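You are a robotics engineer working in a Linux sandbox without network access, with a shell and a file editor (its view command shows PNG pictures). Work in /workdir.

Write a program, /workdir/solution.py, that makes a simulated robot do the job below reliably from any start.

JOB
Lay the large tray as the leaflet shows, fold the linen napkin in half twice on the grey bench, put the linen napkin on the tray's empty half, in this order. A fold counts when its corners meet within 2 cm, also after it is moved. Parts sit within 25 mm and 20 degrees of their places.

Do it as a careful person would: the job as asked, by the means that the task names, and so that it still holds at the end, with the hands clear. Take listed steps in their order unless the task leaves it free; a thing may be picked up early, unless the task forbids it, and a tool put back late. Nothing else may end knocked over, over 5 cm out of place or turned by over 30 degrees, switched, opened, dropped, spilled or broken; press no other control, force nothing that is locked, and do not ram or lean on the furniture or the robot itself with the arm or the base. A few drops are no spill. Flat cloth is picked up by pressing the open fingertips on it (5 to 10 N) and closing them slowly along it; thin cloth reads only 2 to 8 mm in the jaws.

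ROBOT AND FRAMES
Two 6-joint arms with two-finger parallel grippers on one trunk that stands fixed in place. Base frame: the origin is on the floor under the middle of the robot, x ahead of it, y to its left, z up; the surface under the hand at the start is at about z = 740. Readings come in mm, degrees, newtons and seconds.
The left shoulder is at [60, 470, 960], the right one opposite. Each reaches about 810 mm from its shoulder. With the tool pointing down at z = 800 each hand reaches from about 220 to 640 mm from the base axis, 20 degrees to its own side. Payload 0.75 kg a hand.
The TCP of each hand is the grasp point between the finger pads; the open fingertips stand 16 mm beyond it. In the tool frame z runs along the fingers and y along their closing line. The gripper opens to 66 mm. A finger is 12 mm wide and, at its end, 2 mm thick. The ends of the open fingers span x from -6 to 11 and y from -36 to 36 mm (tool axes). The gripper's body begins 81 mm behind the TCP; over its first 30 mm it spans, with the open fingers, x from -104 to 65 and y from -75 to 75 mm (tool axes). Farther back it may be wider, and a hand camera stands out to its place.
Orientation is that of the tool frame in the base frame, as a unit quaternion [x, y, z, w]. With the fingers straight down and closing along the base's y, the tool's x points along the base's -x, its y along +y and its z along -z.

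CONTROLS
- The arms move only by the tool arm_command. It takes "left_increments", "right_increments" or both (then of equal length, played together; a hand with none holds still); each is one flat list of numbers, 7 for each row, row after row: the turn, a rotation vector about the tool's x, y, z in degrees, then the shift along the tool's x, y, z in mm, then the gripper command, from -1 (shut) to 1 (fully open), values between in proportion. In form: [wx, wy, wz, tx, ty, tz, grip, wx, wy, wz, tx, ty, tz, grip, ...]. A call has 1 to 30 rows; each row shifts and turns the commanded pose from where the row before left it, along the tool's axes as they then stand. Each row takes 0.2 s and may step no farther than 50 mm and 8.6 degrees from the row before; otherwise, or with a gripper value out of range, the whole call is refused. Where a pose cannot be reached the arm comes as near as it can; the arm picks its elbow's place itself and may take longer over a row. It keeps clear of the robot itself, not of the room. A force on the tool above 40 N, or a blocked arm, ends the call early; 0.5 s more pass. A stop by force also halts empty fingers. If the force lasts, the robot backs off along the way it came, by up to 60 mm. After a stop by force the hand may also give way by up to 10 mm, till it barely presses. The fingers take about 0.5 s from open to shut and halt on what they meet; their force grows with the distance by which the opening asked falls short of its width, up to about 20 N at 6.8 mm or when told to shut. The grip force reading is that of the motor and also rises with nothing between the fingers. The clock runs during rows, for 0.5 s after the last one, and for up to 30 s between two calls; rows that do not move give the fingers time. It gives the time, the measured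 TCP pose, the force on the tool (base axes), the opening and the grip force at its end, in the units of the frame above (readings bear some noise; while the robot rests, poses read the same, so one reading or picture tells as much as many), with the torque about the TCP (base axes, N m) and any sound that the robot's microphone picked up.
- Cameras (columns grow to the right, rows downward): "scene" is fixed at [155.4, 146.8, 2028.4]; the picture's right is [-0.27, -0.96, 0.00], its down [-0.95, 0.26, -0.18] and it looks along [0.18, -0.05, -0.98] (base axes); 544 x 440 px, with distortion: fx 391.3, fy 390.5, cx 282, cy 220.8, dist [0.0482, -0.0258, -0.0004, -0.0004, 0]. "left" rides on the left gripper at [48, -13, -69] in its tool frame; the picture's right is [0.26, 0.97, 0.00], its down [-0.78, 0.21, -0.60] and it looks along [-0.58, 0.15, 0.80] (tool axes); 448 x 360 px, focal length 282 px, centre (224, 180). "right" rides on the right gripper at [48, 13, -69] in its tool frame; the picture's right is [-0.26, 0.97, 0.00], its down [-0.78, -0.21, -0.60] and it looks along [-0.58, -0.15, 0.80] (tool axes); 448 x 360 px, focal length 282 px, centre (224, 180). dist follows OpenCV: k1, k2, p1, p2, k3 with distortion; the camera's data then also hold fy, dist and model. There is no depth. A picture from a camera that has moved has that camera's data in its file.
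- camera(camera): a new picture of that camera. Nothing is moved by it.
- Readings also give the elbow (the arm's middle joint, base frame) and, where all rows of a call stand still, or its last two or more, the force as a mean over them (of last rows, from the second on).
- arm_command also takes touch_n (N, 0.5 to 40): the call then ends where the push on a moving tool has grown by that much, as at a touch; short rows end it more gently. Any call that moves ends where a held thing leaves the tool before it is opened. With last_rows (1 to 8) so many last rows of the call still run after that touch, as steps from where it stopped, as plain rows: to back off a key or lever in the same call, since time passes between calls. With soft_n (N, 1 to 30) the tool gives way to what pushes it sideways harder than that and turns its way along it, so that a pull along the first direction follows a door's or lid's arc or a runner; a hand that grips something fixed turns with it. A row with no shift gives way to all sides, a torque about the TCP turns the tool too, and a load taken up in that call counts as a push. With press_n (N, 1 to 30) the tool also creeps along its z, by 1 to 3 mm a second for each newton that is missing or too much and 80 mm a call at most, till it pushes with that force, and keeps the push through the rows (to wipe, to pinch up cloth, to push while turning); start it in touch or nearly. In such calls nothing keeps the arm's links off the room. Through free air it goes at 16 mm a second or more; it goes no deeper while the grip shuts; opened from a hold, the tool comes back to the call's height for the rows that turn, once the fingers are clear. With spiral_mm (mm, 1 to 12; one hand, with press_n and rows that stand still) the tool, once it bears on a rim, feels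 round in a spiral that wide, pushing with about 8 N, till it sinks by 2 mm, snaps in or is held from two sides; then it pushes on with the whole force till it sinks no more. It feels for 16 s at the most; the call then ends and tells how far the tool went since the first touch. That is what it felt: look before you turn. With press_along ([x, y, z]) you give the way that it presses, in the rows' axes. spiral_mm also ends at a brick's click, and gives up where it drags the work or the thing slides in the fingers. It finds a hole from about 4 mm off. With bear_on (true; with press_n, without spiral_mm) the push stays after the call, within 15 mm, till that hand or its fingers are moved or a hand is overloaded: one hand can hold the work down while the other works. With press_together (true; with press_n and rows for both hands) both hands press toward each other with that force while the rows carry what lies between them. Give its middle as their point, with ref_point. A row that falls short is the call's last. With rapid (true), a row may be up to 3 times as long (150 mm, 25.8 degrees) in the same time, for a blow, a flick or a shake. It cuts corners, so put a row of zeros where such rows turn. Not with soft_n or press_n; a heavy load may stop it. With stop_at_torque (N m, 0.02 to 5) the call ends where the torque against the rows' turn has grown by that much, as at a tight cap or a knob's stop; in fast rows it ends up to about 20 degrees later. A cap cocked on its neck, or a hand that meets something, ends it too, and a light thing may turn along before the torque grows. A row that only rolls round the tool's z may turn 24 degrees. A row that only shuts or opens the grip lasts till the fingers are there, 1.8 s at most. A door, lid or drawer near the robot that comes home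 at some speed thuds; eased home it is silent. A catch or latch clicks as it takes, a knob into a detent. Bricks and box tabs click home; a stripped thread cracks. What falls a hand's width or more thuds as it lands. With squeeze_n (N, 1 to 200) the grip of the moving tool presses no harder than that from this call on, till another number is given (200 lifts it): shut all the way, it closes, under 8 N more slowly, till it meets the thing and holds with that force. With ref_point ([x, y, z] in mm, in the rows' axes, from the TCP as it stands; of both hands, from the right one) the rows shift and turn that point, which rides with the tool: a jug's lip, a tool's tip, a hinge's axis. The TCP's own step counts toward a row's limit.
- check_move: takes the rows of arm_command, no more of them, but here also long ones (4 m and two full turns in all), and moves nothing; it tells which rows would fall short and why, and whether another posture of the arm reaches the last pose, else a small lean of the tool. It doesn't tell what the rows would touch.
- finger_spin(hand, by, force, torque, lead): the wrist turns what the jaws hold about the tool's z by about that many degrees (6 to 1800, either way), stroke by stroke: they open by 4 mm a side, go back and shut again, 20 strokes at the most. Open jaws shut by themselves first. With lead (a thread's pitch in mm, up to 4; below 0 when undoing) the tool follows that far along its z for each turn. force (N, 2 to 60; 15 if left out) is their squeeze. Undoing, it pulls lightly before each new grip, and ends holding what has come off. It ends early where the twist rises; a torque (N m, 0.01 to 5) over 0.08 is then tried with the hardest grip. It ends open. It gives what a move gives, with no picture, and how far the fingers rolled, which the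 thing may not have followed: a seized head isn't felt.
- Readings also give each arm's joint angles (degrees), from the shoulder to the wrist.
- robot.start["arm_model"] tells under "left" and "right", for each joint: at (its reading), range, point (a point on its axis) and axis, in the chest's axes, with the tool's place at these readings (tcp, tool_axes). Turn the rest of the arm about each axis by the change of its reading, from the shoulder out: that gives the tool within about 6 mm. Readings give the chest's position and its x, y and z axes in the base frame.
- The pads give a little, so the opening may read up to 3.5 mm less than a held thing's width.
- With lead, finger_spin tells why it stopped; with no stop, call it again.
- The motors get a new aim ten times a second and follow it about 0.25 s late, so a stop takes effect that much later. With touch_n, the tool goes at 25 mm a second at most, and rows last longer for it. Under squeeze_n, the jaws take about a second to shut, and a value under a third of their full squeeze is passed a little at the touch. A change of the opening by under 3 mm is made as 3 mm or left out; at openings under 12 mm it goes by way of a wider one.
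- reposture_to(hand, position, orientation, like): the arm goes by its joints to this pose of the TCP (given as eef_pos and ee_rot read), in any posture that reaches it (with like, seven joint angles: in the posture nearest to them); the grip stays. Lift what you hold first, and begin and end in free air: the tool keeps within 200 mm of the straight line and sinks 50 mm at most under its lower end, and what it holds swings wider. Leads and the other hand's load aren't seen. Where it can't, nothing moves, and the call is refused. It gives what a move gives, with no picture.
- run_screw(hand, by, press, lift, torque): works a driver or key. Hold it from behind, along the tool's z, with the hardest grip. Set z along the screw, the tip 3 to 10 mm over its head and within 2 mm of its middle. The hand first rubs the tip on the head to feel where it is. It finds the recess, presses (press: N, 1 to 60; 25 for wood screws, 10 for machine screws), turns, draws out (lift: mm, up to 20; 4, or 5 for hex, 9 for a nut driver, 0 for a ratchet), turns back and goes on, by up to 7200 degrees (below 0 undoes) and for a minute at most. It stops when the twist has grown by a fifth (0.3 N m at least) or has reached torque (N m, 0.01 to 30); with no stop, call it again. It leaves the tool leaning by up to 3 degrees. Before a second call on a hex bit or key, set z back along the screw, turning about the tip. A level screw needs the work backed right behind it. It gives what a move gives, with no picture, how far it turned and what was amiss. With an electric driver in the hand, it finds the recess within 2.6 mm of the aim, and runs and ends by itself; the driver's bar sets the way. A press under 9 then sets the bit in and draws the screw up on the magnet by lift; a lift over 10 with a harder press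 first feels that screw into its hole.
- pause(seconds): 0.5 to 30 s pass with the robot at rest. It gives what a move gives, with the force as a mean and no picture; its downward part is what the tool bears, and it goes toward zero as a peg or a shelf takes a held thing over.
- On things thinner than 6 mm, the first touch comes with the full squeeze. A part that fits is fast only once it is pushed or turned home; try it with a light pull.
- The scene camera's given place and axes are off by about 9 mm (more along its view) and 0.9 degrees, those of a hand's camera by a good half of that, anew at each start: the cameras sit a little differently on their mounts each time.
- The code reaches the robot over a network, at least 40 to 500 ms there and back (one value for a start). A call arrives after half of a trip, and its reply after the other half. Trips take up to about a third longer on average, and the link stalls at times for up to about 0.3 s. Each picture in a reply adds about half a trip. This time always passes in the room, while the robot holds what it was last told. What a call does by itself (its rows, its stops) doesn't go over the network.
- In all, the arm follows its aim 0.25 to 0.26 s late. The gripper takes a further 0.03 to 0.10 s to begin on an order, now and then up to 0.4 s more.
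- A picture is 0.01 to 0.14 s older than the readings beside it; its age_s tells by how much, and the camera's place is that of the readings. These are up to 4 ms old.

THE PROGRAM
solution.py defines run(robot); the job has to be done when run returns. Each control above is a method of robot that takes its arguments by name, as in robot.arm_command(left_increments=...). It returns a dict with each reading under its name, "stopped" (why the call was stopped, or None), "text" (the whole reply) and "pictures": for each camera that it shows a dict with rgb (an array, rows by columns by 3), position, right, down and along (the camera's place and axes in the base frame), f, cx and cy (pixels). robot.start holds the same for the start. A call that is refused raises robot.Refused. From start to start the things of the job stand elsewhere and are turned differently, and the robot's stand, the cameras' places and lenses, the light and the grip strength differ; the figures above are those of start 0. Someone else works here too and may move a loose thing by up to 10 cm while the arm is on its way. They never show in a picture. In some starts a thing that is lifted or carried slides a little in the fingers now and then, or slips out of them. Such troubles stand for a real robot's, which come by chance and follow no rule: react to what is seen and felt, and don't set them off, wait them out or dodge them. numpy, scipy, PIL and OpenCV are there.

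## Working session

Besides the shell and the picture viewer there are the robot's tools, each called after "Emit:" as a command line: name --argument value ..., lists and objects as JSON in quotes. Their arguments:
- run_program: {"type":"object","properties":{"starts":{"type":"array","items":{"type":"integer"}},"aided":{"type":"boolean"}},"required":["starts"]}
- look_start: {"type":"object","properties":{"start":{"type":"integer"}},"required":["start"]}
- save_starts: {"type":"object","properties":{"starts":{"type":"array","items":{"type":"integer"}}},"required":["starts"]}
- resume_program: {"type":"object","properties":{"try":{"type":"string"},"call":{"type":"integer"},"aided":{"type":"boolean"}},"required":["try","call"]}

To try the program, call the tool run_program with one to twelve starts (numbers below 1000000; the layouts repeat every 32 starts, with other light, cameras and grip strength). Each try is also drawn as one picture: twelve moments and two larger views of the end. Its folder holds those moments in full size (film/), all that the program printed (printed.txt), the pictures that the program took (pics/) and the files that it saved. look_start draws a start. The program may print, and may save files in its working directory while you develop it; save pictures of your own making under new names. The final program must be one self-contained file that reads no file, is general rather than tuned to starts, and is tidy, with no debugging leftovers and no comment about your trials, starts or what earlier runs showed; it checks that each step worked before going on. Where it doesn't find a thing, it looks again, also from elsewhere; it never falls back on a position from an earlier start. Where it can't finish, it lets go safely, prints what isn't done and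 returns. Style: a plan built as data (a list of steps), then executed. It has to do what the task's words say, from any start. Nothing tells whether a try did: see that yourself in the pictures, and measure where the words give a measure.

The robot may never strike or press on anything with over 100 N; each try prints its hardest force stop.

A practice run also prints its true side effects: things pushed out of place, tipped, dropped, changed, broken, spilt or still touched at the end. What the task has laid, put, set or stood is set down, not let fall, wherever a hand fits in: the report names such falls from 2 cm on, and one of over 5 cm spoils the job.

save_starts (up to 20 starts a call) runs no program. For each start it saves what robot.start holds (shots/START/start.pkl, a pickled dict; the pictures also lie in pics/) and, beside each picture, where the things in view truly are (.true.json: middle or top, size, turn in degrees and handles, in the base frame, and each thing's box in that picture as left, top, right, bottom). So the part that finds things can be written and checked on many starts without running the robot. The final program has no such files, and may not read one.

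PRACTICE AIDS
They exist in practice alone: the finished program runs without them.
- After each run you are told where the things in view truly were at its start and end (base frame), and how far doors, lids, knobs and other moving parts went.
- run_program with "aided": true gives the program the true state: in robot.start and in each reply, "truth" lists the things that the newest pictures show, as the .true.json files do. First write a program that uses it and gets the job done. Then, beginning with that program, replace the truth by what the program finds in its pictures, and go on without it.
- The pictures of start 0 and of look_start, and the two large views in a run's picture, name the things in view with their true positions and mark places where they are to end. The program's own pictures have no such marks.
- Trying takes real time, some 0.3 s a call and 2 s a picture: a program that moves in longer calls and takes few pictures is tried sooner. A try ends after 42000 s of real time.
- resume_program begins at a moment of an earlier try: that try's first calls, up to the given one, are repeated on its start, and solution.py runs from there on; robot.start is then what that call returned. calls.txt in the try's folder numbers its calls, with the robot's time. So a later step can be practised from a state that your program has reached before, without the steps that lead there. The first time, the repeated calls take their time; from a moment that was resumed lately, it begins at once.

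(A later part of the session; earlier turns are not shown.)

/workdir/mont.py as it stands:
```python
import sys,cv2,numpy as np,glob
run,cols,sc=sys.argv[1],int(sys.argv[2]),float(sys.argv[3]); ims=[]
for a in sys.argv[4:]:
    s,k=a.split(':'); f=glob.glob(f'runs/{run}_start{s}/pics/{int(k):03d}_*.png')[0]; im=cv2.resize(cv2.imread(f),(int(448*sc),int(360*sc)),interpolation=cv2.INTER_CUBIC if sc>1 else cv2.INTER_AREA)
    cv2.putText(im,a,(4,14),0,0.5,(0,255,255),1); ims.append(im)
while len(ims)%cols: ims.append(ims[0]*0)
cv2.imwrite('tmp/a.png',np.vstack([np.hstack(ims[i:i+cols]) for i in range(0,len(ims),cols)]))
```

```bash
cd /workdir && cat src/f_cloth.py
```

```text
# Handling cloth

def tip_pose(point, axes):
    """The tool pose that puts the fingertips' lowest corners on cloth lying at the point."""
    corner = np.clip(axes[..., 2, :1] * -60, -6, 6)
    return point - axes[..., 0] * corner - axes[..., 2] * (TIP + 1.5), axes


def tip_of(pose):
    return pose[0] - tip_pose(np.zeros(3), pose[1])[0]


def leaning(direction, degrees):
    """The turn that moves a hand's body toward the direction."""
    return spin(np.cross(Z, direction), degrees)


def press(rig, poses, force):
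    """Presses the fingertips on at the poses, tilted just as these say."""
    for push in (1.0, force):
        for arm in poses:
            arm.push = push
        rig.follow({arm: [pose] for arm, pose in poses.items()}, step=3, touching=True)
    for _ in range(3):
        tilts = {arm: np.degrees(axes[2, 1] - arm.pose[1][2, 1]) for arm, (_, axes) in poses.items()}
        note("tilts", np.array(list(tilts.values())).round(2).tolist())  # dev
        if max(map(abs, tilts.values())) < 0.25:
            break
        rows = {}
        for arm, tilt in tilts.items():
            position, axes = arm.aim
            back = -tilt - 0.1 * np.sign(tilt) if abs(tilt) > 0.15 else 0
            turned = leaning(unit(at_height(axes[:, 1], 0)), back) @ axes
            rows[arm] = [(position + (axes - turned)[:, 2] * TIP, turned, arm.grip)] * 2
        rig.send(rows)


def close_slowly(rig, poses, opening, drift):
    """Shuts the pressed fingers; the hands drift by this vector for each millimetre that they close."""
    widths, rows = (opening, *np.arange(opening - 4, 12, -4), 0, 0, 0), {}
    for arm, (position, axes) in poses.items():
        pressed, first, *aims = arm.aims_along([(position + drift * (opening - width), axes) for width in widths])
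        rows[arm] = [(pressed[0] + aim[0] - first[0], pressed[1] @ first[1].T @ aim[1], width / 33 - 1)
                     for aim, width in zip(aims, widths[1:])]
    return rig.send(rows)


def hold_above(rig, poses, height, step):
    for arm in poses:
        arm.push = 0.0
    return rig.follow({arm: [(p + Z * height, axes)] for arm, (p, axes) in poses.items()}, step=step)


def descend(rig, poses, opening):
    for arm in poses:
        arm.grip = opening / 33 - 1
    for height, step in ((30, 20), (12, 8), (5, 5)):
        hold_above(rig, poses, height, step)
    note("above", *[(tip_of(arm.pose) - tip_of(pose)) for arm, pose in poses.items()])  # dev


def holds_cloth(arm):
    return 0.7 < arm.width < 10


def pinch(rig, poses, opening, force, drift=np.zeros(3)):
    """Presses the open fingertips on the cloth and closes them slowly along it; tells whether all hands hold it."""
    descend(rig, poses, opening)
    for _ in range(3):
        press(rig, poses, force)
        before = {arm: arm.pose for arm in poses}  # dev
        if not close_slowly(rig, poses, opening, drift):
            break
        closed = opening - min(arm.width for arm in poses)
        poses, opening = {arm: (p + drift * closed, axes) for arm, (p, axes) in poses.items()}, opening - closed
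        for arm in poses:
            arm.grip = opening / 33 - 1
    note_pinch(rig, poses, before); snap(rig, "pinch", *[arm.name for arm in poses]); cloth(rig, "pinch")  # dev
    for arm in poses:
        arm.push = 0.0
    return all(map(holds_cloth, poses))


def release(rig, poses):
    """Puts pinched cloth back where it was taken up, and lets go of it."""
    if any(arm.grip < -0.9 for arm in poses):
        hold_above(rig, poses, 5, 12)
        rig.jaws(poses, 16)
        hold_above(rig, poses, 50, 10)


def hover(table, poses):
    """Takes the hands to where their cameras look down on their poses on the napkin."""
    rig, napkin = table.rig, table.napkin
    table.park(*[arm for arm in rig.arms if arm not in poses])
    for arm in sorted(poses, key=lambda arm: gap(arm.pose[0], napkin.centre)):
        position, axes = poses[arm]
        backward = unit(at_height(axes[:, 0], 0))
        shifts = np.linspace(1, 0, 8)[:, None] * np.clip(100 - (position - napkin.centre) @ backward, 0, 70)
        spots, arm.grip = position + Z * 130 + backward * shifts, 1.0
        rig.travel({arm: (spots[np.minimum(arm.slack(spots, axes), 2).argmax()], axes)}, table.blocks(), rest=3)


def take_aim(table, poses, sure):
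    """The poses on the napkin, corrected by what each hand sees from above them; None if the napkin has moved."""
    hover(table, poses)
    corrected = {}
    for arm, (position, axes) in poses.items():
        TAG[0] = "hover napkin"  # dev
        tip = tip_of((position, axes))
        seen = table.napkin.as_seen(table.rig.look(arm), tip)
        if seen is None and not sure:
            return None
        corrected[arm] = position if seen is None else position + seen - tip, axes
    return corrected


class Fold:
    """A fold that both hands make: they pinch up its line near both ends, let the halves hang and lay them down."""

    def __init__(self, half, insets, nearer, grips, bias, low, taut, thickness, lays):
        """The hands pinch at most half from the line's middle, and the insets from the napkin's left and right edge.

        Each aims a little nearer to the robot, since pressed fingertips slide ahead and hanging cloth shifts.
        The grips are for one pinch after the other: how wide the fingers open and how much farther away they aim.
        The bias keeps the upper half a little shorter, so that the edges under it stay in sight.
        Jaws that read less than the thickness have missed a layer.
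        The lays are the ranges of x, y and heading at which the line may end, and of how far it trails till there."""
        self.half = self.widest = half
        self.insets, self.nearer, self.grips, self.bias = insets, nearer, grips, bias
        self.low, self.taut, self.thickness, self.lays = low, taut, thickness, np.transpose(combos(*lays))
        self.ridge = grips[0][0] / 2  # the cloth between the fingers
        self.drop = NAPKIN_SIDE / 2 - self.ridge - 5  # the cloth that hangs under them
        self.trail = NAPKIN_SIDE / 4 - self.ridge  # from them back to the middle of the laid napkin

    @property
    def pitches(self):
        """The pitches toward each other at which the hands do not meet."""
        pitches = np.arange(-8.0, 49, 4)
        return pitches[hull(*tip_pose(np.zeros(3), tool(0, pitches)))[..., 0].max(-1) < self.half - 6]

    def pose(self, arm, middle, angle, pitch, lean=0.0, half=None):
        """A hand's pose at its end of the line, which runs from the right hand toward angle."""
        axes = spin(polar(angle), lean) @ tool(angle + 90 + 90 * arm.side, pitch)
        return tip_pose(middle + polar(angle) * (half or self.half) * arm.side, axes)

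    def eases(self, arm, middles, angles, leans, blocks):
        """The ease of each line (first axis) with each pitch (second) and lean (third)."""
        pose = self.pose(arm, middles[:, None, None], angles[:, None, None], self.pitches[:, None], leans)
        return ease(arm, *pose, blocks, self.ridge)

    def prospect(self, table, middles, creases):
        """How easily both hands would pinch napkins with these middles whose creases lie toward these headings."""
        eases = [self.eases(arm, middles, creases + 180, vec(0), table.blocks()) for arm in table.rig.arms]
        return np.minimum(*(each.max((1, 2)) for each in eases))

    def pinches(self, arm, blocks):
        """For each pitch of the later stages, the ease of the pinch and its pitch, which differs where it has to."""
        eases = self.eases(arm, self.middle[None], vec(self.angle), vec(0), blocks)[0, :, 0]
        eases = np.where(self.pitches < 8, np.minimum(eases, 0), eases)  # slanted fingers get a better ridge
        changes = np.abs(self.pitches[:, None] - self.pitches)
        merits = np.where(changes > 0, np.minimum(eases, 5) - changes / 12, eases)
        return merits.max(1), self.pitches[merits.argmax(1)]

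    def set_line(self, napkin):
        """Puts the line through the napkin's middle, with its ends the insets from the edges."""
        corners = napkin.corners
        self.angle = heading(corners[0] - corners[1] + corners[3] - corners[2]) + 90
        left, right = (napkin.waist - corners[:2].mean(0)) @ polar(self.angle) + vec(-1, 1) * self.insets
        self.half = np.clip((left - right) / 2, 28, self.widest)
        self.middle = at_height(corners[:2].mean(0), BENCH_Z) + polar(self.angle) * (left - self.half)

    def free_lays(self, table):
        """The ends, directions and runs of the lays that keep the cloth on the bench and off all things."""
        ends, aheads, runs = at_height(self.lays[:, :3], BENCH_Z), polar(self.lays[:, 2]), self.lays[:, 3:]
        area = np.stack([ends + aheads * forward + np.cross(Z, aheads) * side * (self.half + 16)
                         for forward in np.linspace(15 - runs, self.ridge + 10, 5)
                         for side in np.linspace(-1, 1, 7)], 1)
        inside = np.minimum(area[..., 0] - table.front, PLATFORM.beside(area) - 50)
        free = np.min([inside, *[block.beside(area) for block in table.blocks()]], axis=(0, 2)) > 8
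        if not free.any():
            raise Trouble("there is no room to lay the napkin down")
        return ends[free], aheads[free], runs[free]

    def tilts(self, arm, tops, ends, aheads, angles, blocks):
        """For each lay, a hand's best tilts (two pitches and two leans), their ease and how well they suit cloth."""
        leans, index = np.arange(-40.0, 41, 10), np.arange(len(ends))
        signed = leans * np.sign(aheads[:, :1])
        strain = 8.0 * (np.abs(leans) > 30)  # the steepest leans are only for what is out of reach without them
        high, *lows = (np.minimum(self.eases(arm, middles, angles, signed[:, None], blocks) * 1.8, ENOUGH) - strain
                       for middles in (tops, ends + Z * 5, ends + aheads * (self.ridge + 10) + Z * 5))
        first, pinched = self.pinches(arm, blocks)
        eases = np.minimum(np.minimum(first[:, None], high.max(-1, keepdims=True)), np.minimum(*lows))
        liking = np.minimum(leans, 21) / 10 - np.abs(self.pitches[:, None] - 14) / 30
        pitch, lean = np.unravel_index((eases + liking).reshape(len(ends), -1).argmax(1), liking.shape)
        start = (high[index, pitch] + leans / 10).argmax(1)
        return (np.c_[pinched[pitch], self.pitches[pitch], signed[index, start], signed[index, lean]],
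                eases[index, pitch, lean], liking[pitch, lean] + leans[start] / 15)

    def plan(self, table, following):
        """Chooses where to lay the fold down, with an eye on the following step; returns the poses for the pinch."""
        arms = table.rig.arms
        self.set_line(table.napkin)
        ends, aheads, runs = self.free_lays(table)
        angles, tops = wrap(heading(aheads), 180) + 90, ends - aheads * runs + Z * (self.drop + 14)
        tilts, eases, likings = zip(*(self.tilts(arm, tops, ends, aheads, angles, table.blocks()) for arm in arms))
        worst = np.min([*eases, following.prospect(table, ends - aheads * self.trail, heading(aheads))], axis=0)
        best = np.argmax(worst + 3 * np.minimum(worst, 4) + sum(likings) + runs[:, 0] / 12)
        note("plan fold", self.middle, self.angle, "to", ends[best], angles[best], *[each[best] for each in tilts], "ease", worst[best], "run", runs[best, 0], "half", self.half)  # dev
        if worst[best] < -3:
            raise Trouble("the hands cannot fold the napkin from where it lies")
        self.top, self.end, self.end_angle, self.ahead = tops[best], ends[best], angles[best], aheads[best]
        self.hands = {arm: each[best] for arm, each in zip(arms, tilts)}
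        middle = self.middle - spin(Z, self.angle - self.end_angle) @ self.ahead * self.bias
        return {arm: self.pose(arm, middle - X * nearer, self.angle, self.hands[arm][0])
                for arm, nearer in zip(arms, self.nearer)}

    def take(self, rig, poses):
        """Pinches the line and lifts it a little; a hand that comes up with too little pinches again."""
        again = poses
        for attempt, (opening, farther) in enumerate(self.grips):
            if attempt:
                hold_above(rig, poses, 4, 8)
                rig.jaws(again, opening)
            if pinch(rig, {arm: (p + X * farther, axes) for arm, (p, axes) in again.items()}, opening, 11):
                hold_above(rig, poses, 3, 2)
                note("REL eased", *[a.width for a in rig.arms])  # dev
                hold_above(rig, poses, 25, 6)
                note("REL raised", *[a.width for a in rig.arms]); PROBE(self, rig)  # dev
            least = 0 if attempt else self.thickness
            again = {arm: pose for arm, pose in poses.items() if not holds_cloth(arm) or arm.width < least}
            if not again:
                return True
        return False

    def within_reach(self, arm, middle, angle, stage, half):
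        """A hand's pose at a stage from 0 (pinch) over 1 (top) to 2 (end), leaning as planned or as it can."""
        (first, later, high, low), changes = self.hands[arm], np.arange(-20.0, 21, 4)
        pitch, lean = np.interp(stage, (0, 1), (first, later)), np.interp(stage, (0, 1, 2), (0, high, low))
        half = half + 0.7 * (min(pitch, 6) - min(first, 6))  # the fingertips' lowest corners change sides
        positions, axes = self.pose(arm, middle, angle, pitch, lean + changes, half)
        best = np.argmax(np.minimum(arm.slack(positions, axes), 3) - np.abs(changes) / 10)
        if changes[best]: note("lean changed", arm.name, stage, changes[best], arm.slack(positions, axes)[[5, best]])  # dev
        return positions[best], axes[best]

    def run_through(self, rig, napkin):
        """With the line pinched, lifts it till the halves hang, trails them down on the bench and lets go."""
        tips = [tip_of(arm.pose) for arm in rig.arms]
        middle, half = at_height(np.mean(tips, axis=0), BENCH_Z), gap(*tips) / 2 + self.taut
        angle, up = self.angle + wrap(heading(tips[0] - tips[1]) - self.angle), at_height(middle, self.top[2])
        top, end, ahead, last = self.top, self.end, self.ahead, self.end_angle

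        def go(keys, half=half, **options):
            paths = {arm: [self.within_reach(arm, *key, half) for key in keys] for arm in rig.arms}
            return rig.follow(paths, **options)
        lift = [(up + (top - up) * t, angle + (last - angle) * t, t) for t in np.linspace(0, 1, 7)]
        if go(lift, step=18, swing=5, rest=2) and all(map(holds_cloth, rig.arms)):
            go(lift[-1:], step=18, swing=5, rest=2)
        note("REL up", *[a.width for a in rig.arms], rig.reply["stopped"])  # dev
        if not all(map(holds_cloth, rig.arms)):
            return False
        snap(rig, "hang", "left", "right")  # dev
        glide = gap(top, end) - self.drop + 30
        down = [(top + ahead * min(glide - 5, 90) - Z * 32, last, 1.2), (top + ahead * glide - Z * 35, last, 1.3),
                (top + ahead * (glide + 37) - Z * 66, last, 1.6), (end - ahead * 8 + Z * (self.low + 5), last, 2),
                (end + Z * self.low, last, 2)]
        if go(down, step=14):
            go(down[-2:], step=14)
        note("REL laid", *[a.width for a in rig.arms], rig.reply["stopped"]); snap(rig, "laid", "right"); cloth(rig, "laid")  # dev
        rig.jaws(rig.arms, 14)
        go([(end + ahead * (self.ridge + 10) + Z * z, last, 2) for z in (self.low, 40)], step=10, rest=0)
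        go([(end + ahead * (self.ridge + 10) + Z * 100, last, 2)], max(half, 100), step=20, rest=0)
        napkin.folds += 1
        napkin.centre, napkin.yaw = end - ahead * self.trail, heading(ahead) + 90 * (2 - napkin.folds)
        return True


class Drag:
    """One hand draws the folded napkin along by its closed corner, so that the layers stay together.

    One fingertip pins all layers down while the other one ploughs the crease up against it."""

    opening, depth, aside = 44, 34, 22

    @staticmethod
    def poses(points, yaws, sides, pitches, leans):
        return tip_pose(points, leaning(polar(yaws), leans) @ tool(yaws + sides, pitches))

    @staticmethod
    def hand(table):
        return min(table.rig.arms, key=lambda arm: gap(arm.shoulder, table.tray.centre))

    def prospect(self, table, middles, creases):
        """How easily napkins with these middles and headings would be taken, even if letting go turns them a little."""
        grips, yaws = middles + spin(Z, creases) @ vec(62, self.aside - 54, 0), creases + 10
        sides, pitches = combos((-90, 90), range(-8, 41, 8))
        poses = self.poses(grips[:, None], yaws[:, None], sides, pitches, 3)
        return ease(self.hand(table), *poses, table.blocks(), 30).max(1) + 4

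    @staticmethod
    def track(napkin, grip, goal, arrival):
        """Points for the fingertips that leave the napkin's middle at the goal, and how far it has turned at each."""
        lead, first = gap(grip, napkin.centre), heading(grip - napkin.centre)
        t = np.linspace(0, 1, 49)[:, None]
        shares = (1 - t) ** 3, 3 * t * (1 - t) ** 2, 3 * t * t * (1 - t), t ** 3
        end, span = goal + polar(arrival) * lead, gap(goal, napkin.centre)
        for _ in range(3):
            marks = grip, grip + polar(first) * span * 0.15, end - polar(arrival) * span * 0.6, end
            points = sum(mark * share for mark, share in zip(marks, shares))
            middles = [napkin.centre]
            for point in points[1:]:
                middles.append(point + polar(heading(middles[-1] - point)) * lead)
            end = end + at_height(goal - middles[-1], 0)
        turns = np.unwrap(heading(points - middles), period=360) - first
        gone = np.r_[0, np.cumsum(gap(points[1:], points[:-1]))]
        points[:, 2] = np.minimum(grip[2] + gone * 0.8, goal[2] + np.minimum(6 + (gone[-1] - gone) * 0.6, 32))
        return points[::4], turns[::4]

    def plan(self, table, goal):
        """Chooses the track and the hand's tilts along it; to reach far, the hand twists against the crease."""
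        arm, napkin, corners, blocks = self.hand(table), table.napkin, table.napkin.corners, table.blocks()
        crease = unit(corners[0] - corners[3])
        grip = corners[3] + crease * self.aside + np.cross(Z, crease) * self.depth
        grip[2] = table.level(napkin, napkin.centre) + 2
        sides, first, last, lean, twist = combos((-90, 90), *[range(-32, 41, 8)] * 2, (10, 20, 30), (0, -14, -28))
        outward, options = polar(heading(crease) - 90 + twist), []
        for askew in (0, -20, 20):
            points, turns = self.track(napkin, grip, goal, table.tray.yaw - 50 + askew)
            t = np.linspace(0, 1, len(points))[:, None]
            pitches = first + (last - first) * t
            leans = 2.5 + (7.5 + twist) * np.minimum(5 * t, 1) + (lean - 10 - twist) * t
            yaws = heading(outward) + turns[:, None] - twist * t
            swung = polar(yaws + sides - 20) * (first - pitches)[..., None] * 0.64  # the held cloth tilts with the hand
            poses = self.poses(points[:, None] + swung - crease * twist[:, None] / 3, yaws, sides, pitches, leans)
            start = poses[0][0] + outward * self.opening / 2, poses[1][0]
            smooth = np.abs(np.diff(arm.joints(*poses), axis=0)).max((0, 2)) < 90
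            eases = np.where(smooth, np.minimum(ease(arm, *poses, blocks, 30).min(0), ease(arm, *start, blocks)), -99)
            liking = lean / 15 + twist / 7 - np.abs(pitches - 8).mean(0) / 30 - np.abs(last - first) / 25
            merits = np.minimum(eases, 6) + 2 * np.minimum(eases, 2) + liking - abs(askew) / 5
            best = merits.argmax()
            path = list(zip(poses[0][:, best], poses[1][:, best]))
            options.append((merits[best], eases[best], outward[best], path, yaws[-1, best]))
            note("option", askew, eases[best], sides[best], first[best], last[best], lean[best], twist[best], yaws[-1, best])  # dev
        _, easiest, self.outward, self.path, self.yaw = max(options, key=lambda option: option[0])
        note("option taken", easiest, self.yaw, heading(self.outward) - heading(crease) + 90)  # dev
        if easiest < -1:
            raise Trouble("no hand can draw the napkin onto the tray")
        self.arm, self.goal = arm, goal
        return {arm: (self.path[0][0] + self.outward * self.opening / 2, self.path[0][1])}

    def take(self, rig, poses):
        return pinch(rig, poses, self.opening, 5, -self.outward * 0.55)

    def run_through(self, rig, napkin):
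        arm, (position, axes) = self.arm, self.path[-1]
        stopped = rig.follow({arm: self.path[1:]}, step=16)
        note("REL drawn", arm.width, stopped); snap(rig, "drawn", arm.name); cloth(rig, "drawn")  # dev
        held = holds_cloth(arm) and not stopped
        position, axes = (position, axes) if held else arm.pose
        rig.jaws([arm], 14)
        if rig.follow({arm: [(position + polar(self.yaw) * 24 + Z * z, axes) for z in (2, 80)]}, step=10):
            rig.move(arm, arm.pose[0] + Z * 60, step=10)
        if held:
            napkin.centre, napkin.yaw = self.goal, self.yaw
        else:
            napkin.centre = position - polar(napkin.yaw - 55) * 50
        return held


def corner_hold(table, arms, point, across, pitch=16, offset=np.zeros(3)):
    """A hand and its pose with the fingertips astride the point along the heading across, or that offset from it."""
    askew, sides, pitches = combos(range(-45, 46, 15), (-90, 90), range(-24, 41, 4))
    positions, axes = tip_pose(point, tool(across + askew + sides, pitches))
    positions = positions + axes @ offset
    eases = np.array([np.minimum(ease(arm, positions, axes, table.blocks(), 40), ENOUGH) for arm in arms])
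    merits = eases + 3 * np.minimum(eases, 3) - np.abs(pitches - pitch) / 8 - np.abs(askew) / 4
    hand, best = np.unravel_index(merits.argmax(), merits.shape)
    note("plan corner", arms[hand].name, across, askew[best], sides[best], pitches[best], eases[hand, best])  # dev
    if eases[hand, best] < 0:
        raise Trouble("no hand reaches the napkin's corner")
    return arms[hand], (positions[best], axes[best])


def slide_together(table, arm, tips):
    """Presses one fingertip on each of two tips of cloth, slides them toward each other and pats the pleat flat."""
    rig, opening = table.rig, min(gap(*tips) + 8, 60)
    _, pose = corner_hold(table, [arm], tips.mean(0) + polar(table.napkin.yaw - 45) * 6.5, heading(tips[1] - tips[0]))
    table.send(arm, (pose[0] + Z * 60, pose[1]), opening)
    descend(rig, {arm: pose}, opening)
    press(rig, {arm: pose}, 7)
    snap(rig, "slide", arm.name); before = {arm: arm.pose}  # dev
    rig.jaws([arm], *np.linspace(opening, 13.5, int(opening / 4) - 2)[1:])
    note_pinch(rig, {arm: pose}, before); snap(rig, "slid", arm.name)  # dev
    hold_above(rig, {arm: pose}, 40, 8)
    snap(rig, "lifted", arm.name); note("RESULT lifted", true_spread(rig))  # dev
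    rig.jaws([arm], 0)
    descend(rig, {arm: pose}, 0)
    press(rig, {arm: pose}, 7)
    hold_above(rig, {arm: pose}, 40, 8)
    table.napkin.slides += 1
    table.napkin.scatter = opening
```

```bash
cd /workdir && ls runs/094_start2002/pics/*.png | tail -12 && python3 mont.py 094 4 0.9 $(ls runs/094_start2002/pics/*.png | tail -8 | sed 's/.*\/\([0-9]*\)_.*/2002:\1/' | sed 's/:0*/:/') && cat src/g_plan.py
```

```text
runs/094_start2002/pics/206_left.png
runs/094_start2002/pics/207_right.png
runs/094_start2002/pics/227_right.png
runs/094_start2002/pics/230_left.png
runs/094_start2002/pics/233_right.png
runs/094_start2002/pics/236_right.png
runs/094_start2002/pics/238_right.png
runs/094_start2002/pics/250_right.png
runs/094_start2002/pics/252_right.png
runs/094_start2002/pics/270_right.png
runs/094_start2002/pics/272_right.png
runs/094_start2002/pics/274_right.png


# The steps and the plan

def take_napkin(table, action, aim):
    """Pinches the napkin where the action's plan says, looking again and trying again where that is needed."""
    rig, napkin, doubted = table.rig, table.napkin, None
    for _ in range(6):
        poses = take_aim(table, action.plan(table, aim), doubted is not None and gap(doubted, napkin.centre) < 12)
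        doubted = None if poses else napkin.centre
        if poses:
            if action.take(rig, poses) and action.run_through(rig, napkin):
                return table.locate(napkin)
            release(rig, poses)
        table.locate(napkin)
    raise Trouble("the napkin cannot be picked up")


def fold(table, action, following):
    table.locate(table.napkin)
    take_napkin(table, action, following)


def even_out(table):
    """Looks closely whether the four corners meet, and slides them together for as long as they do not."""
    rig, napkin, spread = table.rig, table.napkin, np.inf
    for attempt, height in enumerate((130, 140, 150, 140, 130)):
        corner, across = napkin.corners[1], napkin.yaw + 45
        arm = corner_hold(table, rig.arms, corner, across)[0]
        table.send(*corner_hold(table, [arm], corner, across, 0, vec(40, 0, -height)))
        TAG[0] = "tips"  # dev
        tips = napkin.tips(rig.look(arm))
        note("RESULT tips", None if tips is None else gap(*tips), "true", true_spread(rig))  # dev
        if tips is None:
            table.locate(napkin)
            continue
        spread = gap(*tips)
        if attempt == 4 or spread < min(15 + 1.5 * napkin.slides, 18):
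            break
        slide_together(table, arm, tips)
    if spread > 22:
        print("The napkin's corners are not seen to meet.")


def put_napkin(table, action, right, back):
    table.locate(table.tray)
    table.locate(table.napkin)
    goal = table.tray.spot(right, back)
    take_napkin(table, action, goal)
    note("RESULT carry", table.napkin.centre - goal, table.napkin.yaw)  # dev
    if gap(table.napkin.centre, goal) > 50:
        raise Trouble("the napkin lies off the middle of the tray's empty half")


def confirm(table, *parts):
    amiss = first_amiss(table, parts, 9)
    if amiss:
        raise Trouble(f"the {amiss[0].name} has left its place")


def saucer_place(table):
    return table.tray.spot(88, 39), 0


def cup_place(table):
    """The cup stands in the saucer's well with its handle toward the robot."""
    return table.saucer.centre + Z * 4, table.tray.yaw + 180


def sachet_place(table):
    """The sachet goes a little farther forward where the saucer would leave no room for a finger."""
    spot, backward = table.tray.spot(86, -79), polar(table.tray.yaw)
    return spot - backward * np.clip(117 - (table.saucer.centre - spot) @ backward, 0, 10), table.tray.yaw + 90


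def make_plan(table):
    """The job as a list of steps: what each does in words, its function and what that is given."""
    saucer, cup, sachet = (table.saucer, saucer_place), (table.cup, cup_place), (table.sachet, sachet_place)
    first = Fold(half=124, insets=(16, 16), nearer=(2.5, 0.5), grips=((57, 0), (66, 4), (66, 4)),
                 bias=1.8, low=7, taut=1, thickness=0,
                 lays=((360, 380, 400, 420, 440, 450, 460, 470), range(-120, 161, 20), range(-115, -64, 10),
                       (145, 165, 185)))
    second = Fold(half=46, insets=(21, 12), nearer=(1.5, 0.5), grips=((60, 0), (39, 0), (48, 0)),
                  bias=0.5, low=13, taut=0, thickness=1.85,
                  lays=(range(380, 531, 15), range(-60, 161, 20), (-15, 0, 15), (178, 205, 230)))
    drag = Drag()
    return [
        ("calibrate the arms and the cameras", calibrate),
        ("find the things on the bench", survey),
        ("set the saucer on the tray", lay, saucer),
        ("set the cup on the saucer", lay, saucer, cup),
        ("lay the sugar sachet in front of the saucer", lay, saucer, cup, sachet),
        ("fold the napkin in half", fold, first, second),
        ("fold the napkin in half again", fold, second, drag),
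        ("make the napkin's corners meet", even_out),
        ("put the napkin on the tray's empty half", put_napkin, drag, -93, 1),
        ("make the napkin's corners meet on the tray", even_out),
        ("see that the tray is still laid", confirm, saucer, cup, sachet),
    ]


def let_go_safely(table):
    """Sets down whatever a hand still holds and takes both hands clear."""
    rig = table.rig
    for arm in rig.arms:
        arm.push = 0.0
        position, axes = arm.pose
        if arm.grip < -0.9 and arm.width > 0.7:
            lower(rig, arm, (at_height(position, BENCH_Z + 25), axes), 8)
            rig.jaws([arm], arm.width + 12, squeeze_n=200)
        if position[2] < BENCH_Z + 120:
            rig.move(arm, at_height(arm.pose[0], BENCH_Z + 140), step=15)
    table.park(*rig.arms)


@dev  # dev
def run(robot):
    table = Table(Rig(robot))
    begin(table)  # dev
    plan = make_plan(table)
    for index, (name, step, *details) in enumerate(plan):
        try:
            step(table, *details)
            done(table, name)  # dev
        except Exception as reason:
            if not isinstance(reason, Trouble): note(traceback.format_exc())  # dev
            print(f"Could not {name}: {reason}.")
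            print("Not done:", "; ".join(entry[0] for entry in plan[index:]) + ".")
            note("TROUBLE", name, reason)  # dev
            break
    let_go_safely(table)
    snap(table.rig, "final", "scene")  # dev
```

View /workdir/tmp/a.png

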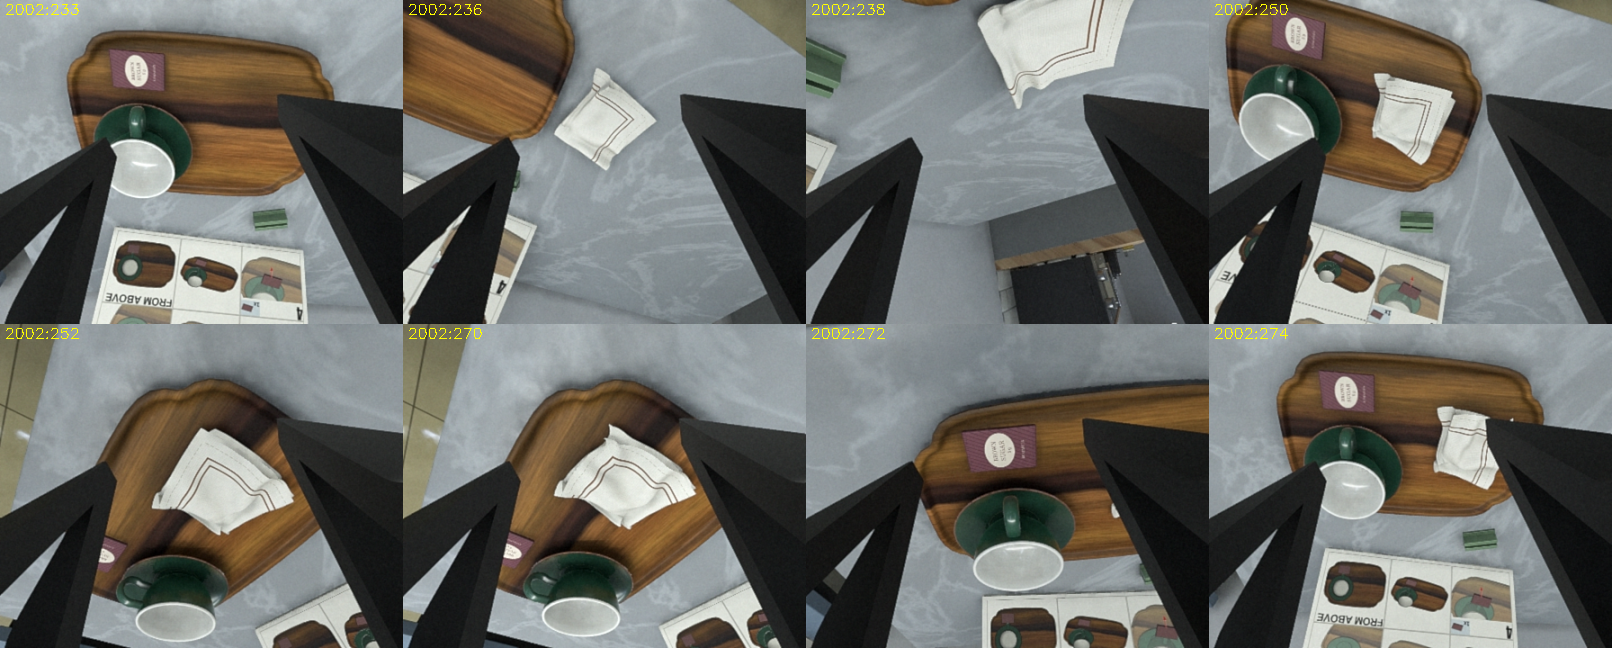

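```bash
cd /workdir && python3 - <<'E'
import cv2,numpy as np
ims=[]
for k in (230,252,270):
    import glob
    f=glob.glob(f'runs/094_start2002/pics/{k}_*.png')[0]
    im=cv2.imread(f)
    ims.append(cv2.resize(im[70:260,140:350],None,fx=2.6,fy=2.6,interpolation=cv2.INTER_CUBIC))
cv2.imwrite('tmp/a.png',np.hstack(ims))
E
grep -n "def tips" -A62 src/c_things.py; cat mkres4.py
```

```text
295:    def tips(self, view):
296-        """The two layers' corners that lie farthest apart, or None; the outline shows some, the stripes the top one."""
297-        seen = self.open_corner(view)
298-        if seen is None:
299-            return None
300-        (points, cover, stripes), corner, outward = seen, self.corners[1], polar(self.yaw + 135)
301-        cloth, share, away = cover > 0, ndimage.gaussian_filter(cover, 6, truncate=2), gap(points, corner)
302-        tips, ahead = points[cloth & (share < 0.44) & (away < 36)], np.where(cloth, points @ outward, -np.inf)
303-        on_free_edge = cloth & (share < 0.46) & (away < self.scatter) & ((points - corner) @ polar(self.yaw) < 12)
304-        strays = points[on_free_edge & (ahead == ndimage.maximum_filter(ahead, 19))]
305-        if not len(tips) or not stripes.any():
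306-            return None
307-        top = points[stripes][np.argmax(points[stripes] @ outward)] + outward * 29.5
308-        top = points[cloth][gap(points[cloth], top).argmin()]
309-        tips = np.r_[tips[tips @ outward > np.max(tips @ outward) - 16], strays, [top]]
310-        self.dbg = points[cloth & ~ndimage.binary_erosion(cloth)]  # dev
311-        return tips[list(np.unravel_index(gap(tips[:, None], tips).argmax(), (len(tips),) * 2))]
# mkres4.py body.py run:start:picidx ... -> expres.py; resume just before that picture, with the state of then
from dv import *
import base64,zlib,re
def nums(s): return [float(x) for x in re.findall(r'-?\d+\.?\d*',s)]
S={}; body=open(sys.argv[1]).read()
for a in sys.argv[2:]:
    run,s,i=a.split(':'); r=f'runs/{run}_start{s}'; i=int(i)
    L=pickle.load(open(r+'/log.pkl','rb')); N=open(r+'/notes.txt').read().split('\n')
    cam=[c for c in (l.split() for l in open(r+'/calls.txt')) if c[3]=='camera'][i]
    P={}
    for l in L[:i+1]:
        for n in ('leaflet','tray','saucer','cup','sugar sachet','sugar holder'):
            p=true_place(l['truth'],n)
            if p: P[n]=p
    before=N[:next(k for k,l in enumerate(N) if l.startswith(f'pic {i} '))]
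    c=A(nums([x for x in before if x.startswith('corners')][-1].split(']] ')[0])[:8]).reshape(4,2); z=nums([x for x in before if x.startswith('see napkin')][-1])[3]
    front=float(next(l for l in N if l.startswith('front ')).split()[1])-3
    S[tuple(np.round(np.r_[L[i]['arms']['right']['reading'][0],L[i]['arms']['left']['reading'][0]]).tolist())]=dict(arms=L[i]['arms'],scene=L[i]['scene_error'],P=P,corners=np.c_[c,np.full(4,z+2.5)],z=z,front=front,cam=L[i]['cam'])
    print(r,'call',int(cam[0])-1,L[i]['tag'])
open('expres.py','w').write(f'''
import base64,zlib
STATE=pickle.loads(zlib.decompress(base64.b64decode({base64.b64encode(zlib.compress(pickle.dumps(S)))!r})))
def _init(self, robot):
    self.robot=robot; p=np.r_[robot.start['right_eef_pos'],robot.start['left_eef_pos']]; st=self.st=STATE[min(STATE,key=lambda k:np.linalg.norm(A(k)-p))]
    self.left,self.right=Arm.__new__(Arm),Arm.__new__(Arm); self.left.__dict__.update(st['arms']['left']); self.right.__dict__.update(st['arms']['right'])
    self.arms=self.left,self.right; self.scene_error=st['scene']; self.reply=robot.start
Rig.__init__=_init
def begin(table):
    note('VARIANT',{{}}); st=table.rig.st; n=table.napkin
    for t in table.solids:
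        if t.name in st['P']: t.centre,t.yaw=st['P'][t.name][:2]
    table.sachet.standing=st['P']['sugar sachet'][2]; table.front=st['front']
    n.folds=2; n.corners=st['corners']; n.size=(124,124); n.centre=at_height(n.corners.mean(0),st['z']); n.yaw=heading(n.corners[3]-n.corners[1])+45
'''+body)
```

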